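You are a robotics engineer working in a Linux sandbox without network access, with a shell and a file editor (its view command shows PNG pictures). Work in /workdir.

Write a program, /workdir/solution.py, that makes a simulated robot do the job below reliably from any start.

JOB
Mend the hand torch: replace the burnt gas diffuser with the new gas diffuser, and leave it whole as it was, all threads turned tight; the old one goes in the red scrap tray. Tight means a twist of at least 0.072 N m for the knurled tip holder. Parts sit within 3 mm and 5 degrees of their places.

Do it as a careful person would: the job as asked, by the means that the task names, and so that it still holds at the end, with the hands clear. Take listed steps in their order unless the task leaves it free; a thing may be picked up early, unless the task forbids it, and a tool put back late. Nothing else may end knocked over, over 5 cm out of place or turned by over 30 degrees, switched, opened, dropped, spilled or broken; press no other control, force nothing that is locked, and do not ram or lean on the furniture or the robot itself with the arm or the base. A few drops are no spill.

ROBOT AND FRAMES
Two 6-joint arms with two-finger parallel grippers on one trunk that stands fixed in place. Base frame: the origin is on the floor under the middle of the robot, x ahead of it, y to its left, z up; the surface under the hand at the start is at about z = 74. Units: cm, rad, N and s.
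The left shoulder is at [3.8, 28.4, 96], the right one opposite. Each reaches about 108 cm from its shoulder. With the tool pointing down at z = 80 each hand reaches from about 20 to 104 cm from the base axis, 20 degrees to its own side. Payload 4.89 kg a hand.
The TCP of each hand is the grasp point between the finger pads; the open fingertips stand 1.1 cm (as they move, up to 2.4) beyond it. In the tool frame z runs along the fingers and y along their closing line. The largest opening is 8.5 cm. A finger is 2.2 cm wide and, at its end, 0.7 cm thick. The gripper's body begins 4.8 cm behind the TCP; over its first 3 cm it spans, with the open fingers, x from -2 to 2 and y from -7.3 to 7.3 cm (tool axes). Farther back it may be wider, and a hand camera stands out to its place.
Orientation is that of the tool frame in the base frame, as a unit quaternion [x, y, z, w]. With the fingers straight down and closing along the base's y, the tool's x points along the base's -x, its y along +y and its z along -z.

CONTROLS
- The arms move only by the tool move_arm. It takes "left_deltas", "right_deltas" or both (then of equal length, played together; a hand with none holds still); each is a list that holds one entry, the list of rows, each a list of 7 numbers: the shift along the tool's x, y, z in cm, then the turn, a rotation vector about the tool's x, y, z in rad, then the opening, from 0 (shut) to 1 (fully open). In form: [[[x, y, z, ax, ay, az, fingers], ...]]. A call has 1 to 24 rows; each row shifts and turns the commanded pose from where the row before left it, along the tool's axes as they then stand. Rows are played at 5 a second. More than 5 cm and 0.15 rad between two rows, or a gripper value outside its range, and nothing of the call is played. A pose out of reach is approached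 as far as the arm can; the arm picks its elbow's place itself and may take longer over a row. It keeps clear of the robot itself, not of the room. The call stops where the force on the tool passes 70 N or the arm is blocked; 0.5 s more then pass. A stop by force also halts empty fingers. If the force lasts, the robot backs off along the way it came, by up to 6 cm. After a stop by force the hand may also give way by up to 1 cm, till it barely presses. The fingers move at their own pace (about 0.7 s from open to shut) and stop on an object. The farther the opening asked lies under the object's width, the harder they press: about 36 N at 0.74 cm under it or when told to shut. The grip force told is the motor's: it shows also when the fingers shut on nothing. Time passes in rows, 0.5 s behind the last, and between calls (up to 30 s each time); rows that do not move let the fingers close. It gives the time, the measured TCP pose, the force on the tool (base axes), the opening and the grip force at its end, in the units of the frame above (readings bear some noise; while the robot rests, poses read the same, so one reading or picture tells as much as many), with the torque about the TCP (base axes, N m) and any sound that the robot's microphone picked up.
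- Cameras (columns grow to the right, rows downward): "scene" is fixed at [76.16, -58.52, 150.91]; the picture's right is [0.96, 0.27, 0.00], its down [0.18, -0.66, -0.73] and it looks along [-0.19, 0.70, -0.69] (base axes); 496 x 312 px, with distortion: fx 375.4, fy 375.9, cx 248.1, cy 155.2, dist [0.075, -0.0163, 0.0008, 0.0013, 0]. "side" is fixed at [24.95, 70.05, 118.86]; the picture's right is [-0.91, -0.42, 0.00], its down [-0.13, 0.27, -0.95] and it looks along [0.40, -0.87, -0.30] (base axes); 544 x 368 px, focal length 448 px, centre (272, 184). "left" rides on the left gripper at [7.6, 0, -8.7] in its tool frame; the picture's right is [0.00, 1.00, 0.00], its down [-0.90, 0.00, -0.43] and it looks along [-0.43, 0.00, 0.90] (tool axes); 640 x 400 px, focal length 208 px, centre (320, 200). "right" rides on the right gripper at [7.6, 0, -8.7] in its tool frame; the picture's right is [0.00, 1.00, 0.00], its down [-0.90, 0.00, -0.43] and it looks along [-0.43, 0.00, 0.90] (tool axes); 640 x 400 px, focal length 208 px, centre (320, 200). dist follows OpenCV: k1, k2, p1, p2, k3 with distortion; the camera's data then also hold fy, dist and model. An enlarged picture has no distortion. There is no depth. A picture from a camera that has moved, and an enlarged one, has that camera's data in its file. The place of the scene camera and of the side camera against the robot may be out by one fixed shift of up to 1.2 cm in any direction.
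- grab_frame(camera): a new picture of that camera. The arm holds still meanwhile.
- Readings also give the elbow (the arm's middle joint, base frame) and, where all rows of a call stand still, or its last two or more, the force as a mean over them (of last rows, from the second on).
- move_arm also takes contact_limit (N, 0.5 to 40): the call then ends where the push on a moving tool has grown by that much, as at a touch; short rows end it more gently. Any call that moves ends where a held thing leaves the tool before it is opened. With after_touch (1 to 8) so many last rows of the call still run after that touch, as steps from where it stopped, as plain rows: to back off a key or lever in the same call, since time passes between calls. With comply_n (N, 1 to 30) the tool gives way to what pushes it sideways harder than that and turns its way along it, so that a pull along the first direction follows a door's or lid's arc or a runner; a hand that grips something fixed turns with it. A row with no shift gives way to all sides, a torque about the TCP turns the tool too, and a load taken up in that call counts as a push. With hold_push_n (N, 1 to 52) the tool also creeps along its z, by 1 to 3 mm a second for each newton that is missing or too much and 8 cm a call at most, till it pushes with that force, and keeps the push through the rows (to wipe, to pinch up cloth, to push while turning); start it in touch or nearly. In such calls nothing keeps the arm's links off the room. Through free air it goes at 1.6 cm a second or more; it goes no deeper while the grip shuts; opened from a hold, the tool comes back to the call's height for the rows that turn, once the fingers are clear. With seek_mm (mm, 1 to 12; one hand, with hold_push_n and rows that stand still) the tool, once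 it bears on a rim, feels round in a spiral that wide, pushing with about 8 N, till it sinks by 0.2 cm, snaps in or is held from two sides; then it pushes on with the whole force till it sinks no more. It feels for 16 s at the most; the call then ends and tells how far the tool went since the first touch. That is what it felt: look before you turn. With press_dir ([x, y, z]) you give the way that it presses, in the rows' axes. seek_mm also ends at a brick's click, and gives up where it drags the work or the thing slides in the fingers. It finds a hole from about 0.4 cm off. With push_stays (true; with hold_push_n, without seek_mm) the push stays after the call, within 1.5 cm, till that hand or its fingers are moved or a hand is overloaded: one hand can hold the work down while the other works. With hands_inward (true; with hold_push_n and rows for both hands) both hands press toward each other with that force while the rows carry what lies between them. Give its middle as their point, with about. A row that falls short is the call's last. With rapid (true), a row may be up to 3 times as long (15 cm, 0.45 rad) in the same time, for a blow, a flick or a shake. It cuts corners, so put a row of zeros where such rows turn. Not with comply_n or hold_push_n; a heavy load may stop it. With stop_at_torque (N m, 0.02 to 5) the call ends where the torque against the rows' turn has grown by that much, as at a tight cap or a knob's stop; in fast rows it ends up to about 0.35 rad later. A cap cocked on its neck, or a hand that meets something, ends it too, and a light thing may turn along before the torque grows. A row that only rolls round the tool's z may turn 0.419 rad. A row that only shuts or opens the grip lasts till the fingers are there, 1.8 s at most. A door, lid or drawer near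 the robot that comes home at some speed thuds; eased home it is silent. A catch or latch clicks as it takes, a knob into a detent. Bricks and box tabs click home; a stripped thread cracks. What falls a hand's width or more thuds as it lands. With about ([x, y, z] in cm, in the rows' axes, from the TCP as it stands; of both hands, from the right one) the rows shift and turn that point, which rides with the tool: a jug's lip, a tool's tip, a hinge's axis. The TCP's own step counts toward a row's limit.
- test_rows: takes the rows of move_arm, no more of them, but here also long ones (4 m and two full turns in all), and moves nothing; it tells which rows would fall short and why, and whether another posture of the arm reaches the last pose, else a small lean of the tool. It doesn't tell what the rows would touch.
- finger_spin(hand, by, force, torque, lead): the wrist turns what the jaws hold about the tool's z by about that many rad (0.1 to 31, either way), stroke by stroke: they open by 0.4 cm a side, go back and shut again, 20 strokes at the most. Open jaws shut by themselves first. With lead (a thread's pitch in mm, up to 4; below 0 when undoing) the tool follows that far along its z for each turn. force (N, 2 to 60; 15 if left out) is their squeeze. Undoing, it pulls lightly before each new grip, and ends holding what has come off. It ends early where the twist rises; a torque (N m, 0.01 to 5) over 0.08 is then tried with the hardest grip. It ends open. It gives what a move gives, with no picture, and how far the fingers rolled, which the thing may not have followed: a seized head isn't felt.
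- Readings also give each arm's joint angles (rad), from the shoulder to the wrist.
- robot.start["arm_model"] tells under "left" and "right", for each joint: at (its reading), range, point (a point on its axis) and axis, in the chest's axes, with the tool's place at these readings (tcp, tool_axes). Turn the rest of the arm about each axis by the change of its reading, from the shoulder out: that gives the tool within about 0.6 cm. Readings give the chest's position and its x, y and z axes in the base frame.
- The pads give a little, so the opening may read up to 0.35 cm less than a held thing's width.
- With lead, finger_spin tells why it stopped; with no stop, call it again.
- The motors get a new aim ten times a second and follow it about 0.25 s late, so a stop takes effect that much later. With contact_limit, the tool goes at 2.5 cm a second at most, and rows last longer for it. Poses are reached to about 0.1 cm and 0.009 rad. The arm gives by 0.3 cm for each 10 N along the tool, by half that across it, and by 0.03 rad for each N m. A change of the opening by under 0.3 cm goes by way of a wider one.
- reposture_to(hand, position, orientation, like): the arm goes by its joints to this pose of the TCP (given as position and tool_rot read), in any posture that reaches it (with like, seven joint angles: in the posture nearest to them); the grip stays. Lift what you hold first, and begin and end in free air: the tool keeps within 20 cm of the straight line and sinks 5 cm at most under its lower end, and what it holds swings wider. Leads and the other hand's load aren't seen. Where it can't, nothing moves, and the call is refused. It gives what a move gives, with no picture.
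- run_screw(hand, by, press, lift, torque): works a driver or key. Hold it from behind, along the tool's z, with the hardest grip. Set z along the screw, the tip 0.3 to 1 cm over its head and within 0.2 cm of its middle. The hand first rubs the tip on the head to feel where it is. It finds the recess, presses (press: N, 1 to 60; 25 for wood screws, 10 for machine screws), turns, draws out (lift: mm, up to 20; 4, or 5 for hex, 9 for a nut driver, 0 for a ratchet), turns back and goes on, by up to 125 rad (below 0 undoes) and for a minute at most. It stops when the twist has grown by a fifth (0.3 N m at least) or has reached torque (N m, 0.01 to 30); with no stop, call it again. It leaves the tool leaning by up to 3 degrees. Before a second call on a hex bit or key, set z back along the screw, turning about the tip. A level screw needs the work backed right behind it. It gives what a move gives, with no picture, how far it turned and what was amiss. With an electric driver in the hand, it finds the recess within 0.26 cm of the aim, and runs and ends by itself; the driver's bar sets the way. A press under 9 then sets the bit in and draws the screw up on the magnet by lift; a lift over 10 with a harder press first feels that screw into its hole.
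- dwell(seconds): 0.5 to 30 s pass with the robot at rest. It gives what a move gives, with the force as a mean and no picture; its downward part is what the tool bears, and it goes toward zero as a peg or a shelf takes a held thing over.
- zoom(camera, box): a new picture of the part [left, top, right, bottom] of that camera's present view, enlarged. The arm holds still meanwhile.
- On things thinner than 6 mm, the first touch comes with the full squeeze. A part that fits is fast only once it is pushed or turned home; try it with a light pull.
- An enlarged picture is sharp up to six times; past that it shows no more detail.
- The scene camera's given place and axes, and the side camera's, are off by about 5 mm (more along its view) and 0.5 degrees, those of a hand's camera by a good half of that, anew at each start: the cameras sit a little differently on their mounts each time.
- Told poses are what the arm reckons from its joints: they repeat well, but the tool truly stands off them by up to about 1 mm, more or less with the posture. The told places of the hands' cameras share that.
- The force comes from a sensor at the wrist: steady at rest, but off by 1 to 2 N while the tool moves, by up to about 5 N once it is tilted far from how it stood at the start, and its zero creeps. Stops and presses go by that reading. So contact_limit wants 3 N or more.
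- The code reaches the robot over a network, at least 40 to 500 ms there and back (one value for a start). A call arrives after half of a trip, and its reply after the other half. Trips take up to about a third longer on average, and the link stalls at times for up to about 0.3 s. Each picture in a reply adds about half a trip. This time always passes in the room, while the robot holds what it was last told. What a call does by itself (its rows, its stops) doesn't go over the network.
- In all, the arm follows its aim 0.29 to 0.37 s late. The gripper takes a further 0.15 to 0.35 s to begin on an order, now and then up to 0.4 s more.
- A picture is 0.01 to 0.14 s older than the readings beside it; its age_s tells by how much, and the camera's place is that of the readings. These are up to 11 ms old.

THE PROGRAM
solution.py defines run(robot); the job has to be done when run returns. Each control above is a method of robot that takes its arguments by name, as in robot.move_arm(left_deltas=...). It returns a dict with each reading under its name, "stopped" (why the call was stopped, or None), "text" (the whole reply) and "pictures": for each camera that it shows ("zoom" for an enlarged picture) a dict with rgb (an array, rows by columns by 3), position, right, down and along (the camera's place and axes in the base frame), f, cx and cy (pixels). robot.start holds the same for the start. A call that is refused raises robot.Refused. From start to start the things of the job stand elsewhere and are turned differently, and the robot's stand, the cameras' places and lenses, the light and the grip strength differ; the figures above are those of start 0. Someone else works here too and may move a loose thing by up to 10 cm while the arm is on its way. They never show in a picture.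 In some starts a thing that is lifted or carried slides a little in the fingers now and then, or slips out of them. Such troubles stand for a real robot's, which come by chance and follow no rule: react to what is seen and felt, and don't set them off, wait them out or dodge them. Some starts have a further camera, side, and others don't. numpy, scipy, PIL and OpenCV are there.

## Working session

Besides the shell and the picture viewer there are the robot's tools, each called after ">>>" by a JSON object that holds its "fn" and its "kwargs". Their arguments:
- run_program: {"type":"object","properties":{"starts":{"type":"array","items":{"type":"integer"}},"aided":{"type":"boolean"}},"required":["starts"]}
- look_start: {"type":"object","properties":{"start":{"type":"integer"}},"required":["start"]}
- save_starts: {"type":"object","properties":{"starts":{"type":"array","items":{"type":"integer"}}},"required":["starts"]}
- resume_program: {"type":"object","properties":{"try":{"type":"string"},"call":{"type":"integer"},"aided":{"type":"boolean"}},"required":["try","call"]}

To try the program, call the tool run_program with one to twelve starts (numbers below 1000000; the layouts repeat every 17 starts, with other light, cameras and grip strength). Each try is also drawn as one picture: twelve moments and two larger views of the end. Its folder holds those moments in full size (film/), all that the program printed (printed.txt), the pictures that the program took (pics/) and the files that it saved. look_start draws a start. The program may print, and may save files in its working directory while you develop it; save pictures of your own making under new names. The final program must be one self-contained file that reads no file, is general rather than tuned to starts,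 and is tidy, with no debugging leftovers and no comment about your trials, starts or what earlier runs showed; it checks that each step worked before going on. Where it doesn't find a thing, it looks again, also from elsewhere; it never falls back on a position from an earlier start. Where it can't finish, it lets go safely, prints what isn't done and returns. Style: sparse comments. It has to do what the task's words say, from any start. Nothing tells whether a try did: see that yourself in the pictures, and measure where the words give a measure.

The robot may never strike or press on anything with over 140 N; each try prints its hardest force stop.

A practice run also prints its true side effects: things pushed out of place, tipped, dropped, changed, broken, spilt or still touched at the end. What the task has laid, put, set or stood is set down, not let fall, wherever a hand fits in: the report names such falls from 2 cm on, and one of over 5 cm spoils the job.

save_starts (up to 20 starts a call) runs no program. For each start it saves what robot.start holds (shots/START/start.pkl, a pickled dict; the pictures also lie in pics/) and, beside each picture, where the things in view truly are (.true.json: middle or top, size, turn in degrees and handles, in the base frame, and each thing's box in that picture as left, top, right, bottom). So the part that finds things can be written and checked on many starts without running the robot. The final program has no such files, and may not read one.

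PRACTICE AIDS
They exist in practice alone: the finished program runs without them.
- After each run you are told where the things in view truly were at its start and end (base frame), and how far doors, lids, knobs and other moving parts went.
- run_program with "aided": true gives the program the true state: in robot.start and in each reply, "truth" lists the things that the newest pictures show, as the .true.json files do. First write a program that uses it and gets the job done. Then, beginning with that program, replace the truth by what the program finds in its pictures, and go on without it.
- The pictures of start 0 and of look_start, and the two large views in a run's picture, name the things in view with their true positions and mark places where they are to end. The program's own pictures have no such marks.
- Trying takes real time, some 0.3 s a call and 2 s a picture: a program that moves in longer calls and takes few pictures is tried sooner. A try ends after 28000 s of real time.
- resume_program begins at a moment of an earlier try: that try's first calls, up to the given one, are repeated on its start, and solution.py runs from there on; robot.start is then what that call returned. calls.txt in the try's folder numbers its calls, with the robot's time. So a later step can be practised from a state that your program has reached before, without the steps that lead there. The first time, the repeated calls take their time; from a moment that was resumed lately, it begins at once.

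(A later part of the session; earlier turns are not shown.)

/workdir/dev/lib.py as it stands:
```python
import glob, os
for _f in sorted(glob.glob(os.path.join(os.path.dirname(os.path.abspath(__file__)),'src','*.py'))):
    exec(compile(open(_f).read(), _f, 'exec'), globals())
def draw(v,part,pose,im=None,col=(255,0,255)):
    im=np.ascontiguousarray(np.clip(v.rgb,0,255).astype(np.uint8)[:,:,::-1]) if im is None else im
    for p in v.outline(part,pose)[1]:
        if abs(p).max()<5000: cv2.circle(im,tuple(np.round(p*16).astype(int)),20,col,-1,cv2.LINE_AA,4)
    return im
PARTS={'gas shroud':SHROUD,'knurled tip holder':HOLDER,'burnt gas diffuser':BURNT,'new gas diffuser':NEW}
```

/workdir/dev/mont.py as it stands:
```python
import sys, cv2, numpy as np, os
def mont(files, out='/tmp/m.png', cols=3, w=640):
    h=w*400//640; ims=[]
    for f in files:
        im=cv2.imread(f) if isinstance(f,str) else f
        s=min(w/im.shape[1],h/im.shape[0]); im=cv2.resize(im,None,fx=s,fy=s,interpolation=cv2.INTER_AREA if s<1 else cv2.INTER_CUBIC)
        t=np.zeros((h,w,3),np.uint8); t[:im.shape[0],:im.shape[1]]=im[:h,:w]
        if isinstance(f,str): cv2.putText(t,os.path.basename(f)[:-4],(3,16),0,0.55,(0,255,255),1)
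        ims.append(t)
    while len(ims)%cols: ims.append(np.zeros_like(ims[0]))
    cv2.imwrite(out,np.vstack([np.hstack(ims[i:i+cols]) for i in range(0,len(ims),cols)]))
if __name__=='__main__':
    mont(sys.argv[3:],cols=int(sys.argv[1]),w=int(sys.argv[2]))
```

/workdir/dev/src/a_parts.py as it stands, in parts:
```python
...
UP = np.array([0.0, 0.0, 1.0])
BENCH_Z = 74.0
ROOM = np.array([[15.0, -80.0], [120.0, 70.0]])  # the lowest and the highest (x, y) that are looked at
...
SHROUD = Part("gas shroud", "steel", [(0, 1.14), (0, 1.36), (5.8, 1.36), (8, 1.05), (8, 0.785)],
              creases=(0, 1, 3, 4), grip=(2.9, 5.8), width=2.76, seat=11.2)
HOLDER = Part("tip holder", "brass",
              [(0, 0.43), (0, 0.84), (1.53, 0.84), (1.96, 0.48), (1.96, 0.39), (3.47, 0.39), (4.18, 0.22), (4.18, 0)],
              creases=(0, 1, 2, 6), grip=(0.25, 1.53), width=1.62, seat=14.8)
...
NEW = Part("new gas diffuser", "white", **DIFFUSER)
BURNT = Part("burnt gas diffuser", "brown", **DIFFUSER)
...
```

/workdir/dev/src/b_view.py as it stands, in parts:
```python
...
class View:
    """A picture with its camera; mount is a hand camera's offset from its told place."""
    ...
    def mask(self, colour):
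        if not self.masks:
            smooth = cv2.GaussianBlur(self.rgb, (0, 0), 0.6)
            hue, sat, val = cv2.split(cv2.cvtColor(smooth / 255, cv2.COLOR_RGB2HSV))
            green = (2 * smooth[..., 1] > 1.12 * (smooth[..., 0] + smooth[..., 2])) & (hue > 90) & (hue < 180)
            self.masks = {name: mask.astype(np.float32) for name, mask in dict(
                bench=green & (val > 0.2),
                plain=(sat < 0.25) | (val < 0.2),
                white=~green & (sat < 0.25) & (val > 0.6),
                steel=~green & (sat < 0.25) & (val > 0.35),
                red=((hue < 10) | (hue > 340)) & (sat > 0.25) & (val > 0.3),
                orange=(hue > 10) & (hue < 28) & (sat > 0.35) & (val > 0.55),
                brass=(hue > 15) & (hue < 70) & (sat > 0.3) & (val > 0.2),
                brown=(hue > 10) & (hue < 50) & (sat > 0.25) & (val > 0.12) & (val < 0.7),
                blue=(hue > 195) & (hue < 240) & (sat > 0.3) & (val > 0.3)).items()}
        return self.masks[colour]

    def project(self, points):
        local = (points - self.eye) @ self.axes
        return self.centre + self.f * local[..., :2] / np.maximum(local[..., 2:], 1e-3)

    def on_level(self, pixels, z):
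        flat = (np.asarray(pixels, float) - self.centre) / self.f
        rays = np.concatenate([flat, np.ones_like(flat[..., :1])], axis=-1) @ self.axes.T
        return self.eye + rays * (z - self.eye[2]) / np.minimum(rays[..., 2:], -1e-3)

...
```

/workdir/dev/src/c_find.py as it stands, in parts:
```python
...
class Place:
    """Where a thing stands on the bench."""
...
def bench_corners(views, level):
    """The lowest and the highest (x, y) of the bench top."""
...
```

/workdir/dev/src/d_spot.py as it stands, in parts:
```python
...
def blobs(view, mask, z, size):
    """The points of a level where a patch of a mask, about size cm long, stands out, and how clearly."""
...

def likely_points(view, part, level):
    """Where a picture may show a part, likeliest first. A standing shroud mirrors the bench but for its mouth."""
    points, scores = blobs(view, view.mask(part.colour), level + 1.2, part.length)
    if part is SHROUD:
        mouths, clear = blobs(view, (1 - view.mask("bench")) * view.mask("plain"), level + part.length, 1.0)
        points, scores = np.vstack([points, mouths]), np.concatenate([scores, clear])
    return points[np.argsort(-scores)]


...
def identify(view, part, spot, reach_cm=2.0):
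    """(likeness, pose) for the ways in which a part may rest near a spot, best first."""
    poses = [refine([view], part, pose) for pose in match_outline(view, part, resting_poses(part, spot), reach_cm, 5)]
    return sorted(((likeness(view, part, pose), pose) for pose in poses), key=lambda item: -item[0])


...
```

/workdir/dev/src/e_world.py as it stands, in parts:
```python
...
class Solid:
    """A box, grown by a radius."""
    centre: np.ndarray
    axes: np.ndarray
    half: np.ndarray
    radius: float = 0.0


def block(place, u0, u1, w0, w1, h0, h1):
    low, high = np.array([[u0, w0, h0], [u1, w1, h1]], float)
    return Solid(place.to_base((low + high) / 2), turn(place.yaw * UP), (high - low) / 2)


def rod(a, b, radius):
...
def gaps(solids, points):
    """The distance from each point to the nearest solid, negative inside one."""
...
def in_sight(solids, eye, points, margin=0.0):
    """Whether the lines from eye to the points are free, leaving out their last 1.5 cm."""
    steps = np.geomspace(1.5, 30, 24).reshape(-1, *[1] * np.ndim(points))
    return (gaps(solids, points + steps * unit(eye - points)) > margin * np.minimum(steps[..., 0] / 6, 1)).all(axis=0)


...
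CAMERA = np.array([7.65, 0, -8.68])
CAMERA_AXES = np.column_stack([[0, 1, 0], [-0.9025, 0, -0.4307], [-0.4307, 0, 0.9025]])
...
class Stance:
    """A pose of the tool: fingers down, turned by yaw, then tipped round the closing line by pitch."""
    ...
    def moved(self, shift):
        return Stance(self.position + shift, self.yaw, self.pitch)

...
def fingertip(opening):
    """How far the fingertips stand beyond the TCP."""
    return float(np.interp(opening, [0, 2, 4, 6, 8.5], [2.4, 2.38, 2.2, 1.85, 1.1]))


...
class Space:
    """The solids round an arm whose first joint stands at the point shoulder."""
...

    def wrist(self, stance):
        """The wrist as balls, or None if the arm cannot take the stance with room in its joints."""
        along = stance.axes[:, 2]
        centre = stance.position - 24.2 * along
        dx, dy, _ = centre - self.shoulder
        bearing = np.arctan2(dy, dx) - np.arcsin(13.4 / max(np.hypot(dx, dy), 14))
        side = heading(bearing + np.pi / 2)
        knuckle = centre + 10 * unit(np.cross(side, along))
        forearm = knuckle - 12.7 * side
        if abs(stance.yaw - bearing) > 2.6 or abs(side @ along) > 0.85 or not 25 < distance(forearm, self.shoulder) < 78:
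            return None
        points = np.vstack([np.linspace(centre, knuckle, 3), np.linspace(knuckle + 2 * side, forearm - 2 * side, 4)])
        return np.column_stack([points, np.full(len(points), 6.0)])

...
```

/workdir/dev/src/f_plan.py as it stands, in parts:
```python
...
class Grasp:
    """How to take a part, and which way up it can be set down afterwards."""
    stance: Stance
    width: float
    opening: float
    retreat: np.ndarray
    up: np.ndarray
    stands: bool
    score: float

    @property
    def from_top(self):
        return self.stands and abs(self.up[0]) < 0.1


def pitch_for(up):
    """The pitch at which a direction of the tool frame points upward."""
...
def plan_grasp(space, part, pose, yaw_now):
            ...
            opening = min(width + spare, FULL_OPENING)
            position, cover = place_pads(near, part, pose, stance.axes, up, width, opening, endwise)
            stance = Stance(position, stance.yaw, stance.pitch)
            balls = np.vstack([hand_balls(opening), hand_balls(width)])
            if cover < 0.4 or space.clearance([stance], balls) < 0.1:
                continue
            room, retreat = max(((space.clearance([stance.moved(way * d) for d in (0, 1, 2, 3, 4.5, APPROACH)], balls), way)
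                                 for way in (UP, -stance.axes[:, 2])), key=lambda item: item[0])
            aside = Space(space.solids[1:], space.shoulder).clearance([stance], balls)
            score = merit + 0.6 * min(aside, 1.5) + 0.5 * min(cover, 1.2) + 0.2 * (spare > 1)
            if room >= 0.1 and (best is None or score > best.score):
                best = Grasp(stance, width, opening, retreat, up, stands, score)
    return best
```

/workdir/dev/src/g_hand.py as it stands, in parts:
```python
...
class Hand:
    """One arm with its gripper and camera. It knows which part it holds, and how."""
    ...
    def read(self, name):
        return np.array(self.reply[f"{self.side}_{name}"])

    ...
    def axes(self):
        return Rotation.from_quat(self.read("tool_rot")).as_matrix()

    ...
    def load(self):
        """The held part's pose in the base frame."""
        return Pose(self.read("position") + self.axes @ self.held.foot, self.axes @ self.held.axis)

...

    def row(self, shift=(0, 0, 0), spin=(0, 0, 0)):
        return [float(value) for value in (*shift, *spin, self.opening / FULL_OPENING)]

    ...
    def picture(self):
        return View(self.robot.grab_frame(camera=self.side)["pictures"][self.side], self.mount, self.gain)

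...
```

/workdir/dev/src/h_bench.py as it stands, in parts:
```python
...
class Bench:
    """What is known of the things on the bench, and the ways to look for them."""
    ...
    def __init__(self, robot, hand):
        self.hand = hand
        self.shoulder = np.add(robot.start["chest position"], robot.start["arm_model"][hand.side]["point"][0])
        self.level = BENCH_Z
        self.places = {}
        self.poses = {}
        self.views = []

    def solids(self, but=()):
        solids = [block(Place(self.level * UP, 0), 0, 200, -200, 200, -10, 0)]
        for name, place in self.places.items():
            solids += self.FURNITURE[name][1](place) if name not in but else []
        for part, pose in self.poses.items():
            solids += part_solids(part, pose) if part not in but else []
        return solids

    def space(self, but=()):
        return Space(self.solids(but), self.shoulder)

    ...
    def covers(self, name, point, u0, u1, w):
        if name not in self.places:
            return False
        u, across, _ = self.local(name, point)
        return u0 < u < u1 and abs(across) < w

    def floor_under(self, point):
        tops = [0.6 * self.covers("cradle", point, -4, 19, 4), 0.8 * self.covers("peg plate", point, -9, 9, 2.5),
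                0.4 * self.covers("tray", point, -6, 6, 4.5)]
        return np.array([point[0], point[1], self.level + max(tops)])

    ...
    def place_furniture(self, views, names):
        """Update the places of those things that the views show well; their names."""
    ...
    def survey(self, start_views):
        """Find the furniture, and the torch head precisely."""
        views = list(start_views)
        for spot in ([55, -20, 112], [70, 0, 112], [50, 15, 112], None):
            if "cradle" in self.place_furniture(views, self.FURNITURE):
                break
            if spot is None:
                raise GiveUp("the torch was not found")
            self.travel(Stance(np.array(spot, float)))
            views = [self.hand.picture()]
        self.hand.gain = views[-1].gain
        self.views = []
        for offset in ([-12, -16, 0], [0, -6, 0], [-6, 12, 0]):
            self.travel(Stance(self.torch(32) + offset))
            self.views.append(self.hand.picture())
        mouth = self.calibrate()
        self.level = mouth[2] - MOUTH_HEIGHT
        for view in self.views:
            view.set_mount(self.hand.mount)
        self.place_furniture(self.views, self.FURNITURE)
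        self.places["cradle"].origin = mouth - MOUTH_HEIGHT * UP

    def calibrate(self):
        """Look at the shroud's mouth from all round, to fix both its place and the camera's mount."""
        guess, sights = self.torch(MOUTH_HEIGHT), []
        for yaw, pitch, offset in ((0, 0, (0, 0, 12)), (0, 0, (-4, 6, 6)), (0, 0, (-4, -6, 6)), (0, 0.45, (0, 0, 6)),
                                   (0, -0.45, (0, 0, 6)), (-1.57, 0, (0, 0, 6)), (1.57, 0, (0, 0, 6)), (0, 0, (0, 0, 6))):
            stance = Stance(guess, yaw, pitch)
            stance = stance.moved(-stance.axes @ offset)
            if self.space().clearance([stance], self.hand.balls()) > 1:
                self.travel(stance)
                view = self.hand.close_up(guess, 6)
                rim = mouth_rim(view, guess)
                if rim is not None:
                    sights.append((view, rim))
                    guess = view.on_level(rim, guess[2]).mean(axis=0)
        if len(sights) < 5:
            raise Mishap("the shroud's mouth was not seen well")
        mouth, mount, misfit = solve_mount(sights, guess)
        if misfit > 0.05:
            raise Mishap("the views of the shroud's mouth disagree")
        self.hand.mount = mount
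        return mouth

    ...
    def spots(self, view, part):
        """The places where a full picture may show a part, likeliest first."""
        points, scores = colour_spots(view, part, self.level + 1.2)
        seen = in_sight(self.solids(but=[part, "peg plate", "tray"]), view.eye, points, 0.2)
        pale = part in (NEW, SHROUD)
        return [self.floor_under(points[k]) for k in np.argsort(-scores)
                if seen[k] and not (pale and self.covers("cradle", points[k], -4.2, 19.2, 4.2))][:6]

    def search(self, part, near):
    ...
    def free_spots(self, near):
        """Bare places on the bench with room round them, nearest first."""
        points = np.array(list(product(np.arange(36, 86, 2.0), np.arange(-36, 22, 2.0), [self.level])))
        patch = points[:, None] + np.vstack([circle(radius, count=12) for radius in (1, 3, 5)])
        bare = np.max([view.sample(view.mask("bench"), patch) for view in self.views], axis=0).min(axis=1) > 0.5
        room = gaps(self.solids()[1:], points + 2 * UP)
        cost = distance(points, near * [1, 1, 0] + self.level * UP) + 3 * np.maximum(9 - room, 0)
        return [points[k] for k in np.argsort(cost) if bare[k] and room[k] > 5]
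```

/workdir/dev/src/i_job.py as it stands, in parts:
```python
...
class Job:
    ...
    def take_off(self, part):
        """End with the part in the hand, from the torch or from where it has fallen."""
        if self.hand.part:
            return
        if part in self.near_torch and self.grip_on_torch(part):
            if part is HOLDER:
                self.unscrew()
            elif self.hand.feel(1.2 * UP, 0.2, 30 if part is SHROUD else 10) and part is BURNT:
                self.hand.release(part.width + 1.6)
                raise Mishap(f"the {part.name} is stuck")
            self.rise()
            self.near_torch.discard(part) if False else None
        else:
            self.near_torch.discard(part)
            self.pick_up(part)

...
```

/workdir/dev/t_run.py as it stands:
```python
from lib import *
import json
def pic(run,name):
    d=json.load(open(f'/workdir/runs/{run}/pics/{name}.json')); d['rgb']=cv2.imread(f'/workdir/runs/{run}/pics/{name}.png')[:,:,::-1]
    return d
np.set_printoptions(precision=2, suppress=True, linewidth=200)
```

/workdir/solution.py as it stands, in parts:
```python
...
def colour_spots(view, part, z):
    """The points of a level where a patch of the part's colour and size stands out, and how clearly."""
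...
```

```bash
cd /workdir/dev; cat > ed.py <<'E'
def sub(f, a, b, n=1):
    p='/workdir/dev/src/'+f; s=open(p).read(); assert s.count(a)>=1, (f,a)
    assert n!=1 or s.count(a)==1, (f,a,s.count(a))
    open(p,'w').write(s.replace(a,b))
E
python3 - <<'E'
from ed import sub
sub('h_bench.py','''        self.level = BENCH_Z
''','''        self.level, self.corners = BENCH_Z, ROOM
''')
sub('h_bench.py','''        solids = [block(Place(self.level * UP, 0), 0, 200, -200, 200, -10, 0)]
''','''        """The bench top, the fence along its right edge, and the things that stand on it."""
        top = Place(self.level * UP, 0)
        solids = [block(top, 0, 200, -200, 200, -10, 0), block(top, 0, 200, -200, self.corners[0, 1] + 1, 0, 200)]
''')
sub('h_bench.py','''        self.place_furniture(self.views, self.FURNITURE)
        self.places["cradle"].origin''','''        self.corners = bench_corners(self.views, self.level)
        self.place_furniture(self.views, self.FURNITURE)
        self.places["cradle"].origin''')
sub('h_bench.py','''        for yaw, pitch, offset in ((0, 0, (0, 0, 12)), (0, 0, (-4, 6, 6)), (0, 0, (-4, -6, 6)), (0, 0.45, (0, 0, 6)),
                                   (0, -0.45, (0, 0, 6)), (-1.57, 0, (0, 0, 6)), (1.57, 0, (0, 0, 6)), (0, 0, (0, 0, 6))):
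            stance = Stance(guess, yaw, pitch)
            stance = stance.moved(-stance.axes @ offset)
''','''        for yaw, pitch, *offset in ((0, 0, 0, 0, 12), (0, 0, 4, 6, 6), (0, 0, 4, -6, 6), (0, -0.6, 0, 0, 6),
                                    (-1.57, -0.3, 0, 0, 6), (-1.57, 0.4, 0, 0, 6), (1.57, 0, 0, 0, 6), (0, 0, 0, 0, 6)):
            stance = Stance(guess, yaw, pitch)
            stance = stance.moved(-stance.axes @ offset)
''')
sub('h_bench.py','''        points, scores = colour_spots(view, part, self.level + 1.2)
        seen = in_sight(self.solids(but=[part, "peg plate", "tray"]), view.eye, points, 0.2)
        pale = part in (NEW, SHROUD)
        return [self.floor_under(points[k]) for k in np.argsort(-scores)
                if seen[k] and not (pale and self.covers("cradle", points[k], -4.2, 19.2, 4.2))][:6]
''','''        points = likely_points(view, part, self.level)
        below = view.on_level(view.project(points), self.level + 0.6)
        solids = self.solids(but=[part, "peg plate", "tray"])
        keep = self.on_top(below, 2) & in_sight(solids, view.eye, below + 0.6 * UP, 0.4)
        pale = part in (NEW, SHROUD)
        return [self.floor_under(point) for point, under in zip(points[keep], below[keep])
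                if not (pale and self.covers("cradle", under, -4.2, 19.2, 4.2))][:6]
''')
sub('h_bench.py','''    def floor_under(self, point):''','''    def on_top(self, points, margin):
        low, high = self.corners
        return ((points[..., :2] > low + margin) & (points[..., :2] < high - margin)).all(axis=-1)

    def floor_under(self, point):''')
sub('h_bench.py','''        room = gaps(self.solids()[1:], points + 2 * UP)''','''        room = gaps(self.space().beside.solids, points + 2 * UP)''')
sub('e_world.py','''    def wrist(self, stance):''','''    @property
    def beside(self):
        """The same without the bench top, which is the first solid."""
        return Space(self.solids[1:], self.shoulder)

    def wrist(self, stance):''')
sub('f_plan.py','Space(space.solids[1:], space.shoulder)','space.beside')
sub('i_job.py','Space(space.solids[1:], space.shoulder)','space.beside')
sub('f_plan.py','''
    @property
    def from_top(self):
        return self.stands and abs(self.up[0]) < 0.1
''','')
sub('i_job.py','''            self.near_torch.discard(part) if False else None
''','')
E
cat > t_spots.py <<'E'
from t_run import *
import pickle
class R: start=pickle.load(open('/workdir/shots/8/start.pkl','rb'))
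h=Hand(R,'right'); b=Bench(R,h); m=np.array([-0.11,-0.31,-0.59,1.91e-3,0.96e-3,1.03e-3])
V=[View(pic('013_start8',n),m) for n in('004_right','006_right','008_right')]
b.level=73.93; b.corners=bench_corners(V,b.level); print(b.corners); b.place_furniture(V,b.FURNITURE); g=V[0].gain
for n in ('209_right','217_right','226_right','133_right','029_right'):
    v=View(pic('013_start8',n),m,g); print(n,v.eye)
    for part in (SHROUD,NEW,HOLDER,BURNT): print('  ',part.name,np.array(b.spots(v,part))[:,:2].tolist() if b.spots(v,part) else [])
v=View(pic('013_start8','207_zoom'),m,g)
for part in (SHROUD,NEW): print([(round(s,2),p.foot,p.axis) for s,p in identify(v,part,np.array([71.5,-12.5,73.93]),3.1)])
for i in range(17):
    s=pickle.load(open(f'/workdir/shots/{i}/start.pkl','rb')); print(i,bench_corners([View(s['pictures'][k]) for k in('left','right')],74).ravel())
E
python3 t_spots.py
```

```text
[[ 37. -56.]
 [110.  63.]]
209_right [ 65.38 -20.12 115.  ]
   gas shroud [[105.25, -45.5], [98.5, -41.25], [86.0, -21.5], [59.75, -2.5], [86.5, 0.25], [86.5, -4.25]]
   new gas diffuser [[59.75, -2.25], [85.75, -21.75], [86.25, 1.25], [86.0, -2.5], [86.5, 14.5], [86.25, 10.0]]
   tip holder [[58.5, 12.5], [54.0, 17.0]]
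   burnt gas diffuser [[58.75, 12.25], [63.0, 6.0], [55.5, 5.5]]
217_right [ 65.49  -2.   114.93]
   gas shroud [[86.0, -21.75], [59.75, -3.0], [86.75, 13.25], [86.75, 8.75], [71.75, -12.0], [60.75, -3.0]]
   new gas diffuser [[59.75, -3.0], [86.0, -2.0], [86.75, 17.75], [86.0, -8.5]]
   tip holder [[58.75, 12.0]]
   burnt gas diffuser [[58.5, 12.25]]
226_right [ 46.45 -20.12 115.08]
   gas shroud [[88.5, -47.25], [85.5, -21.5], [60.5, -2.5], [86.0, -3.5], [71.75, -12.25], [58.25, -5.5]]
   new gas diffuser [[60.5, -2.5], [85.75, -3.0], [85.0, -22.0], [85.25, -10.25], [76.5, -10.0], [60.0, -15.0]]
   tip holder [[59.0, 12.5]]
   burnt gas diffuser [[59.0, 12.25], [64.0, 17.0], [62.25, 5.5], [54.75, 5.75], [54.25, 16.25]]
133_right [ 65.36 -20.13 115.11]
   gas shroud [[101.25, -34.75], [86.0, -21.5], [74.25, -16.5], [59.75, -2.5], [71.75, -12.25], [72.75, -17.25]]
   new gas diffuser [[59.75, -2.25], [74.25, -16.5], [85.75, -21.75], [86.25, 2.5], [86.5, 14.25], [85.75, -7.25]]
   tip holder [[78.0, -8.0], [58.5, 12.5]]
   burnt gas diffuser [[58.5, 12.5], [78.25, -7.75], [63.0, 6.0], [56.25, 5.5]]
029_right [ 65.3  -20.08 114.94]
   gas shroud [[106.25, -46.75], [102.75, -44.5], [86.0, -21.5], [59.75, -2.25], [80.5, -13.5], [78.0, -14.5]]
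   new gas diffuser [[59.75, -2.25], [85.75, -21.75], [80.75, -13.25], [86.25, 1.0], [85.75, -7.0], [86.25, 10.0]]
   tip holder [[54.0, 17.25]]
   burnt gas diffuser [[62.75, 5.75]]
[(np.float64(0.88), array([ 71.92, -12.08,  73.95]), array([-0.,  0.,  1.])), (0.0, array([ 71.57, -12.01,  81.92]), array([ 0., -0., -1.])), (0.0, array([72.56, -5.14, 75.72]), array([ 0.24, -0.96, -0.1 ])), (0.0, array([73.47, -4.98, 75.55]), array([ 0.11, -0.99, -0.06])), (0.0, array([72.25, -5.2 , 75.53]), array([ 0.28, -0.96, -0.05]))]
[(0.0, array([ 75.14, -12.77,  75.08]), array([-0.6 ,  0.79, -0.16])), (0.0, array([ 73.77, -11.1 ,  74.99]), array([ 0.68, -0.73, -0.1 ])), (0.0, array([ 74.  , -12.91,  74.79]), array([0.54, 0.83, 0.14])), (0.0, array([ 75.33, -12.52,  75.15]), array([-0.79,  0.56, -0.24])), (0.0, array([ 73.78, -11.36,  74.68]), array([ 0.76, -0.61,  0.23]))]
0 [ 25. -56. 105.  64.]
1 [ 32. -61. 100.  58.]
2 [ 28. -61. 109.  59.]
3 [ 30. -61. 108.  58.]
4 [ 27. -55. 100.  63.]
5 [ 29. -62. 106.  58.]
6 [ 28. -61. 109.  59.]
7 [ 33. -56. 116.  65.]
8 [ 30. -56. 110.  64.]
9 [ 28. -56. 101.  64.]
10 [ 31. -61. 105.  59.]
11 [ 33. -56. 115.  64.]
12 [ 33. -56. 115.  63.]
13 [ 34. -61. 106.  59.]
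14 [ 26. -62. 100.  58.]
15 [ 23. -65. 105.  54.]
16 [ 26. -55. 100.  63.]
```

```bash
cd /workdir/dev; python3 - <<'E'
from ed import sub
sub('e_world.py','''    radius: float = 0.0

''','''    radius: float = 0.0

    @property
    def corners(self):
        signs = np.array(list(product((-1, 1), repeat=3)))
        return self.centre + signs * (self.half + self.radius + 0.25) @ self.axes.T

''')
sub('d_spot.py','''def likely_points(view, part, level):
    """Where a picture may show a part, likeliest first. A standing shroud mirrors the bench but for its mouth."""
    points, scores = blobs(view, view.mask(part.colour), level + 1.2, part.length)
    if part is SHROUD:
        mouths, clear = blobs(view, (1 - view.mask("bench")) * view.mask("plain"), level + part.length, 1.0)
''','''def likely_points(view, part, level, solids):
    """Where a picture may show a part beside the known solids, likeliest first."""
    unknown = np.ones(view.rgb.shape[:2], np.float32)
    for solid in solids:
        cv2.fillConvexPoly(unknown, cv2.convexHull(view.project(solid.corners).round().astype(np.int32)), 0)
    points, scores = blobs(view, unknown * view.mask(part.colour), level + 1.2, part.length)
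    if part is SHROUD:  # standing, it mirrors the bench but for its mouth
        mouths, clear = blobs(view, unknown * view.mask("grey"), level + part.length, 2.0)
''')
sub('b_view.py','''                plain=(sat < 0.25) | (val < 0.2),
''','''                grey=(~green & (sat < 0.25)) | (val < 0.2),
''')
sub('h_bench.py','''        points = likely_points(view, part, self.level)
        below = view.on_level(view.project(points), self.level + 0.6)
        solids = self.solids(but=[part, "peg plate", "tray"])
        keep = self.on_top(below, 2) & in_sight(solids, view.eye, below + 0.6 * UP, 0.4)
        pale = part in (NEW, SHROUD)
        return [self.floor_under(point) for point, under in zip(points[keep], below[keep])
                if not (pale and self.covers("cradle", under, -4.2, 19.2, 4.2))][:6]
''','''        things = self.solids(but=[part])[2:]
        solids = [solid for solid in things if solid.centre[2] > self.level + 0.5] + self.hand.solids()
        points = likely_points(view, part, self.level, solids + things[:1] * (part in (NEW, SHROUD)))
        return [self.floor_under(point) for point in points[self.on_top(points, 2)]][:6]
''')
sub('g_hand.py','''    def row(self,''','''    def solids(self):
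        """The two fingers and the palm, which hide a part of every picture."""
        aside, tip = self.opening / 2 + 1.8, fingertip(self.opening)
        boxes = [([0, side * aside, tip - 3.5], [1.2, 1.8, 3.5]) for side in (-1, 1)] + [([0, 0, -6], [2, 8, 2])]
        return [Solid(self.read("position") + self.axes @ centre, self.axes, np.array(half)) for centre, half in boxes]

    def row(self,''')
E
python3 - <<'E'
s=open('/workdir/dev/t_spots.py').read()
s=s.replace("print(n,v.eye)","print(n,v.eye); tool=v.told[1]@np.linalg.inv(CAMERA_AXES); h.reply={'right_position':v.told[0]-tool@CAMERA,'right_tool_rot':Rotation.from_matrix(tool).as_quat()}; h.opening={'133_right':3.55,'029_right':8.5}.get(n,8.5)")
s=s[:s.index("v=View(pic('013_start8','207")]
open('/workdir/dev/t_spots.py','w').write(s)
E
python3 t_spots.py; python3 mont.py 2 800 ../runs/013_start8/pics/{209,217,226,133}_right.png
```

```text
[[ 37. -56.]
 [110.  63.]]
209_right [ 65.38 -20.12 115.  ]
   gas shroud [[72.0, -12.0], [102.75, 35.25], [81.5, -50.75], [88.0, -50.5], [76.25, -50.25], [72.5, -10.75]]
   new gas diffuser [[73.25, -9.5]]
   tip holder [[58.5, 12.5]]
   burnt gas diffuser [[58.75, 12.25]]
217_right [ 65.49  -2.   114.93]
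   gas shroud [[71.75, -12.0], [84.0, -47.25], [79.75, 51.75], [65.5, -46.5], [72.25, -51.0], [90.5, -47.0]]
   new gas diffuser []
   tip holder [[58.75, 12.0]]
   burnt gas diffuser [[58.5, 12.25]]
226_right [ 46.45 -20.12 115.08]
   gas shroud [[71.75, -12.25], [82.5, 48.0], [63.5, -50.25], [76.25, -10.75], [69.25, -50.5], [56.0, -50.25]]
   new gas diffuser [[76.5, -10.0]]
   tip holder [[59.0, 12.5]]
   burnt gas diffuser [[59.0, 12.25]]
133_right [ 65.36 -20.13 115.11]
   gas shroud [[74.25, -16.5], [71.75, -12.0], [72.75, -17.25], [102.75, 34.5], [81.5, -50.75], [76.25, -50.25]]
   new gas diffuser [[74.25, -16.5], [73.5, -9.5]]
   tip holder [[78.0, -8.0], [58.5, 12.5]]
   burnt gas diffuser [[58.5, 12.5], [78.25, -7.75]]
029_right [ 65.3  -20.08 114.94]
   gas shroud [[80.75, -13.5], [78.0, -14.5], [102.75, 34.25], [81.5, -50.75], [88.0, -50.5], [76.25, -50.25]]
   new gas diffuser [[80.75, -13.25]]
   tip holder []
   burnt gas diffuser []
```

View /tmp/m.png

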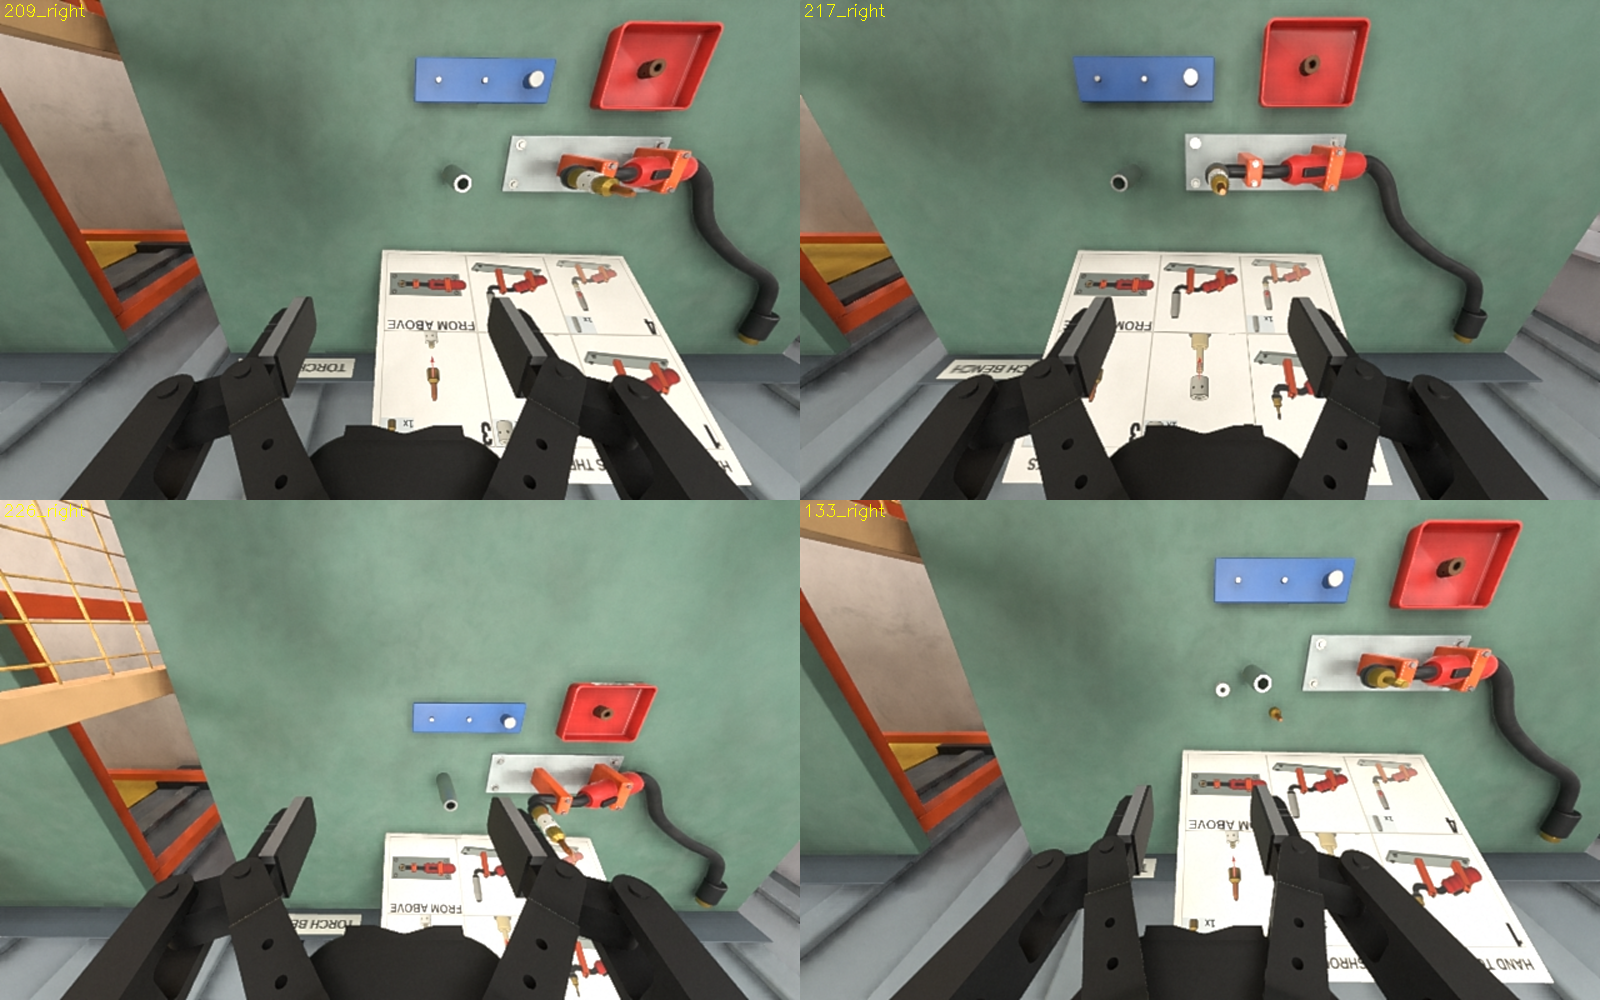

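```bash
cd /workdir; grep -n -i -E "torque|twist|spin" runs/00[4-9]*/printed.txt runs/01[12]*/printed.txt | cut -c1-420 | head -40; cat dev/e8.py | head -60
```

```text
runs/004_start0/printed.txt:24:spin t 126.9 p [65.48 -0.07 90.38] e [-0.02 -0.07  0.18] rv [-0.013  0.003 -3.132] F [0.  0.  0.1] M [ 0.    0.   -0.01] o 2.92 g 0.0 None ['fingers rolled: -15.725', 'strokes: 7']
runs/005_start0/printed.txt:3:spin t 117.9 p [65.45 -0.07 91.74] e [-0.05 -0.07  0.34] rv [ 0.003 -0.009 -3.142] F [-0.3 -0.4 -0.1] M [ 0.06 -0.04 -0.01] o 2.52 g 0.2 None ['fingers rolled: -15.708', 'strokes: 6']
runs/005_start0/printed.txt:6:spin t 177.0 p [65.45 -0.1  92.43] e [-0.05 -0.1   1.03] rv [-0.009 -0.003  3.138] F [ 0.1 -0.3 -0.5] M [ 0.04  0.01 -0.02] o 1.64 g 36.0 it has come off its thread and is still held ['fingers rolled: -12.566', 'strokes: 5', 'stopped: it has come off its thread and is still held']
runs/007_start0/printed.txt:14:spin t 261.3 p [65.47  0.01 92.13] e [0. 0. 0.] rv [-0.002  0.004 -0.002] F [-0.5 -0.1  1. ] M [-0.01 -0.05  0.01] o 0.0 g 27.3 the jaws are shut, and hold nothing ['fingers rolled: 0.0', 'strokes: 0', 'stopped: the jaws are shut, and hold nothing']
runs/008_start0/printed.txt:12:spin t 320.3 p [65.45 -0.05 91.68] e [ 0.    0.   -0.35] rv [-0.018 -0.01  -2.271] F [-0.6 -0.3  0.5] M [ 0.05 -0.08 -0.01] o 2.52 g 0.0  ['fingers rolled: 17.977', 'strokes: 7']
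runs/008_start0/printed.txt:14:spin t 366.6 p [65.5  -0.05 91.48] e [ 0.05  0.   -0.55] rv [-0.004 -0.002  0.722] F [-0.4 -0.2  0.6] M [ 0.05 -0.07 -0.01] o 2.48 g 0.2 the twist at the wrist rose to the torque asked for ['fingers rolled: 7.243', 'strokes: 5']
def run(robot):
    a=Arm(robot,'left'); D=[]
    P=np.array([46,22,95.]); al=np.array(SIDE['along']); h=np.arctan2(al[1],al[0])
    for yaw,g in ((h+np.pi,1.),(h+np.pi,.4),(h+np.pi/2,.4)):
        a.go(P,down(yaw),g=g,still=3)
        r=sidez(robot,P+[0,0,9],210); D.append((r['pictures']['zoom'],a.p,a.R,float(a.get('opening'))))
    pickle.dump(D,open('hand.pkl','wb'))
```

```bash
cd /workdir; cut -c1-260 runs/008_start0/printed.txt; cut -c1-260 runs/009_start0/printed.txt; cat runs/013_start8/calls.txt | sed -n '165,173p' | cut -c1-300; ls runs/008_start0
```

```text
start t 248.2 p [ 54.89 -15.    77.52] e [0. 0. 0.] rv [-0.002  0.004 -0.002] F [ 0.2 -0.2  0.5] M [ 0.   -0.02 -0.02] o 1.64 g 35.9  []
    knurled tip holder [54.9, -15.0, 76.9] -90.0 0 [74.8, 79.0]
lift t 249.8 p [ 54.82 -15.02  83.96] e [-0.08 -0.02 -0.04] rv [ 0.     0.    -0.002] F [-0.4 -0.1 -0.6] M [ 0.01 -0.06 -0.02] o 1.64 g 36.6  []
    knurled tip holder [54.9, -15.0, 83.4] -90.0 0 [81.3, 85.5]
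m t 251.9 p [61.95 -7.98 94.95] e [-0.05  0.02 -0.05] rv [-0.002  0.002 -0.002] F [-0.2 -0.6 -0.3] M [ 0.08 -0.03 -0.01] o 1.64 g 35.9  []
    knurled tip holder [62.0, -8.0, 94.4] -90.0 0 [92.3, 96.5]
m t 253.5 p [65.43  0.02 95.  ] e [-0.07  0.02 -0.  ] rv [-0.004 -0.006 -0.002] F [-0.4 -0.4 -0.3] M [ 0.06 -0.07 -0.01] o 1.64 g 35.7  []
above stud t 254.7 p [65.47  0.01 93.97] e [-0.03  0.01 -0.03] rv [-0.002 -0.006 -0.004] F [ 0.1 -0.2  0.1] M [0.03 0.02 0.  ] o 1.64 g 36.2  []
    knurled tip holder [65.5, 0.1, 93.3] -90.0 1 [91.2, 95.5]
down t 257.3 p [65.45 -0.05 92.03] e [0. 0. 0.] rv [-0.002 -0.006 -0.004] F [-0.2  0.   0.9] M [-0.01 -0.06  0.01] o 1.64 g 36.2 stopped in row 8 (right hand): the force on the tool changed by as much as was asked; the  []
    knurled tip holder [65.5, 0.0, 91.4] -90.0 0 [89.3, 93.5]
spin t 320.3 p [65.45 -0.05 91.68] e [ 0.    0.   -0.35] rv [-0.018 -0.01  -2.271] F [-0.6 -0.3  0.5] M [ 0.05 -0.08 -0.01] o 2.52 g 0.0  ['fingers rolled: 17.977', 'strokes: 7']
    knurled tip holder [65.5, 0.0, 91.0] -40.0 0 [88.9, 93.1]
spin t 366.6 p [65.5  -0.05 91.48] e [ 0.05  0.   -0.55] rv [-0.004 -0.002  0.722] F [-0.4 -0.2  0.6] M [ 0.05 -0.07 -0.01] o 2.48 g 0.2 the twist at the wrist rose to the torque asked for ['fingers rolled: 7.243', 'strokes: 5']
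    knurled tip holder [65.5, 0.0, 90.9] -100.0 0 [88.8, 93.0]
start t 366.7 p [65.46 -0.05 91.49] e [0. 0. 0.] rv [-0.004 -0.002  0.724] F [-0.3 -0.2  0.6] M [ 0.04 -0.06 -0.01] o 2.48 g 0.0  ['6.11 times; it has an f, cx and cy of its own']
grip t 375.9 p [54.91 -2.97 80.46] e [ 0.01  0.03 -0.04] rv [-0.006 -0.002  0.   ] F [-0.7 -0.2  0.5] M [ 0.03 -0.04  0.  ] o 2.76 g 35.3  []
above t 379.8 p [ 65.53   0.02 101.01] e [0.03 0.02 0.01] rv [-0.006 -0.002  0.   ] F [-1.  -0.2 -0.5] M [ 0.03 -0.16 -0.02] o 2.76 g 36.4  []
    gas shroud [65.5, 0.0, 99.3] -85.0 0 [95.3, 103.3]
down t 385.5 p [65.51 -0.08 90.93] e [0. 0. 0.] rv [-0.004 -0.002 -0.002] F [-2.1 -1.3 -1. ] M [ 0.03 -0.04 -0.01] o 2.76 g 35.5 stopped in row 23 (right hand): the force on the tool changed by as much as was asked; the ['heard: snap']
    gas shroud [65.5, 0.0, 89.2] -85.0 0 [85.2, 93.2]
press t 387.1 p [65.51 -0.08 90.93] e [-0.     0.001  0.15 ] rv [-0.004 -0.002 -0.002] F [-0.9 -0.7  2.8] M [ 0.07 -0.03 -0.02] o 2.76 g 35.8  []
    gas shroud [65.5, 0.0, 89.2] -85.0 0 [85.2, 93.2]
press t 388.7 p [65.51 -0.08 90.93] e [-0.001  0.001  0.3  ] rv [-0.004 -0.002 -0.002] F [-1.  -0.7  5.2] M [ 0.04  0.01 -0.04] o 2.76 g 36.1  []
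    gas shroud [65.5, 0.0, 89.2] -85.0 0 [85.2, 93.2]
press t 390.3 p [65.51 -0.08 90.93] e [-0.001  0.002  0.45 ] rv [-0.004 -0.002 -0.002] F [-1.7 -1.3  9.2] M [ 0.02  0.07 -0.05] o 2.72 g 36.2  []
    gas shroud [65.5, 0.0, 89.2] -85.0 0 [85.2, 93.2]
press t 391.9 p [65.51 -0.08 90.93] e [-0.001  0.002  0.6  ] rv [-0.004 -0.002 -0.002] F [-2.2 -1.4 11.1] M [ 0.    0.05 -0.06] o 2.72 g 35.9  []
    gas shroud [65.5, 0.0, 89.2] -85.0 0 [85.2, 93.2]
press t 393.5 p [65.51 -0.08 90.93] e [-0.001  0.003  0.75 ] rv [-0.004 -0.004 -0.004] F [-3.3 -2.  14.8] M [-0.02  0.07 -0.02] o 2.72 g 35.7  []
    gas shroud [65.5, 0.0, 89.2] -85.0 0 [85.2, 93.2]
press t 395.2 p [65.51 -0.08 90.93] e [-0.002  0.004  0.9  ] rv [-0.002 -0.004 -0.004] F [-3.7 -2.1 17. ] M [-0.03  0.06 -0.02] o 2.72 g 35.6  []
    gas shroud [65.5, 0.0, 89.2] -85.0 0 [85.2, 93.2]
    gas shroud [65.5, 0.0, 89.2] -85.0 0 [85.2, 93.2]
grip t 421.3 p [65.49 -0.06 91.57] e [-0.01 -0.06  0.07] rv [-0.006 -0.004 -0.004] F [-1.  -4.2  1.2] M [ 0.03 -0.07  0.03] o 1.59 g 36.0  []
0 -0.042 [ 0.01 -0.06  0.14] -102.0 ['right_mean force: [0.27, -5.13, 0.83]']
1 -0.082 [-0.23 -0.09  0.16] -104.0 ['right_mean force: [0.35, -5.04, 0.87]']
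2 -0.122 [-0.17 -0.13  0.16] -105.0 ['right_mean force: [0.41, -4.82, 0.8]']
3 -0.162 [ 0.02 -0.02  0.11] -106.0 ['right_mean force: [0.46, -5.39, 0.74]']
4 -0.202 [-0.04 -0.05  0.12] -106.0 ['right_mean force: [0.06, -5.32, 0.61]']
5 -0.242 [ 0.01 -0.17  0.13] -107.0 ['right_mean force: [0.04, -5.25, 0.75]']
6 -0.282 [-0.05 -0.07  0.11] -107.0 ['right_mean force: [-0.06, -5.29, 0.78]']
7 -0.322 [-0.08 -0.02  0.08] -107.0 ['right_mean force: [0.17, -5.32, 0.65]']
8 -0.362 [-0.04 -0.03  0.08] -107.0 ['right_mean force: [-1.26, -5.79, 0.98]']
9 -0.402 [-0.12 -0.05  0.1 ] -107.0 ['right_mean force: [-2.21, -6.43, 1.33]']
10 -0.442 [ 0.05 -0.07  0.06] -107.0 ['right_mean force: [-0.26, -5.43, 0.67]']
11 -0.482 [-0.01  0.02  0.05] -107.0 ['right_mean force: [-2.5, -6.58, 1.4]']
12 -0.632 [-0.03 -0.04  0.12] -107.0 ['right_mean force: [-3.23, -5.79, 1.08]']
13 -0.782 [-0.02 -0.06  0.18] -108.0 ['right_mean force: [-2.6, -4.33, 1.14]']
14 -0.932 [-0.11  0.02  0.1 ] -108.0 ['right_mean force: [-3.06, -3.92, 1.01]']
15 -1.082 [-0.03  0.06  0.05] -108.0 ['right_mean force: [-3.03, -3.1, 0.9]']
16 -1.232 [0.12 0.04 0.05] -108.0 ['right_mean force: [-2.95, -2.06, 0.87]']
17 -1.382 [ 0.01 -0.04  0.2 ] -109.0 ['right_mean force: [-3.48, -1.79, 0.76]']
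18 -1.532 [0.01 0.01 0.15] -109.0 ['right_mean force: [-2.16, -0.95, 0.56]']
19 -1.682 [ 0.06 -0.06  0.07] -109.0 ['right_mean force: [0.53, -0.05, 0.52]']
20 -1.832 [ 0.02 -0.06  0.03] -109.0 ['right_mean force: [0.51, -0.11, 0.71]']
21 -1.982 [-0.07 -0.15  0.14] -110.0 ['right_mean force: [0.53, -0.12, 0.34]']
22 -2.132 [ 0.06 -0.03  0.18] -110.0 ['right_mean force: [1.37, 0.11, 0.6]']
23 -2.282 [ 0.   -0.14  0.12] -110.0 ['right_mean force: [1.22, -2.26, 0.55]']
165 405.4 s move_arm
166 406.6 s move_arm
167 407.8 s move_arm
168 409.9 s move_arm
169 473.9 s finger_spin
170 519.2 s finger_spin
171 520.6 s move_arm
172 522.4 s move_arm
173 524.2 s move_arm
calls.txt
film
film.png
pics
printed.txt
solution.py
```

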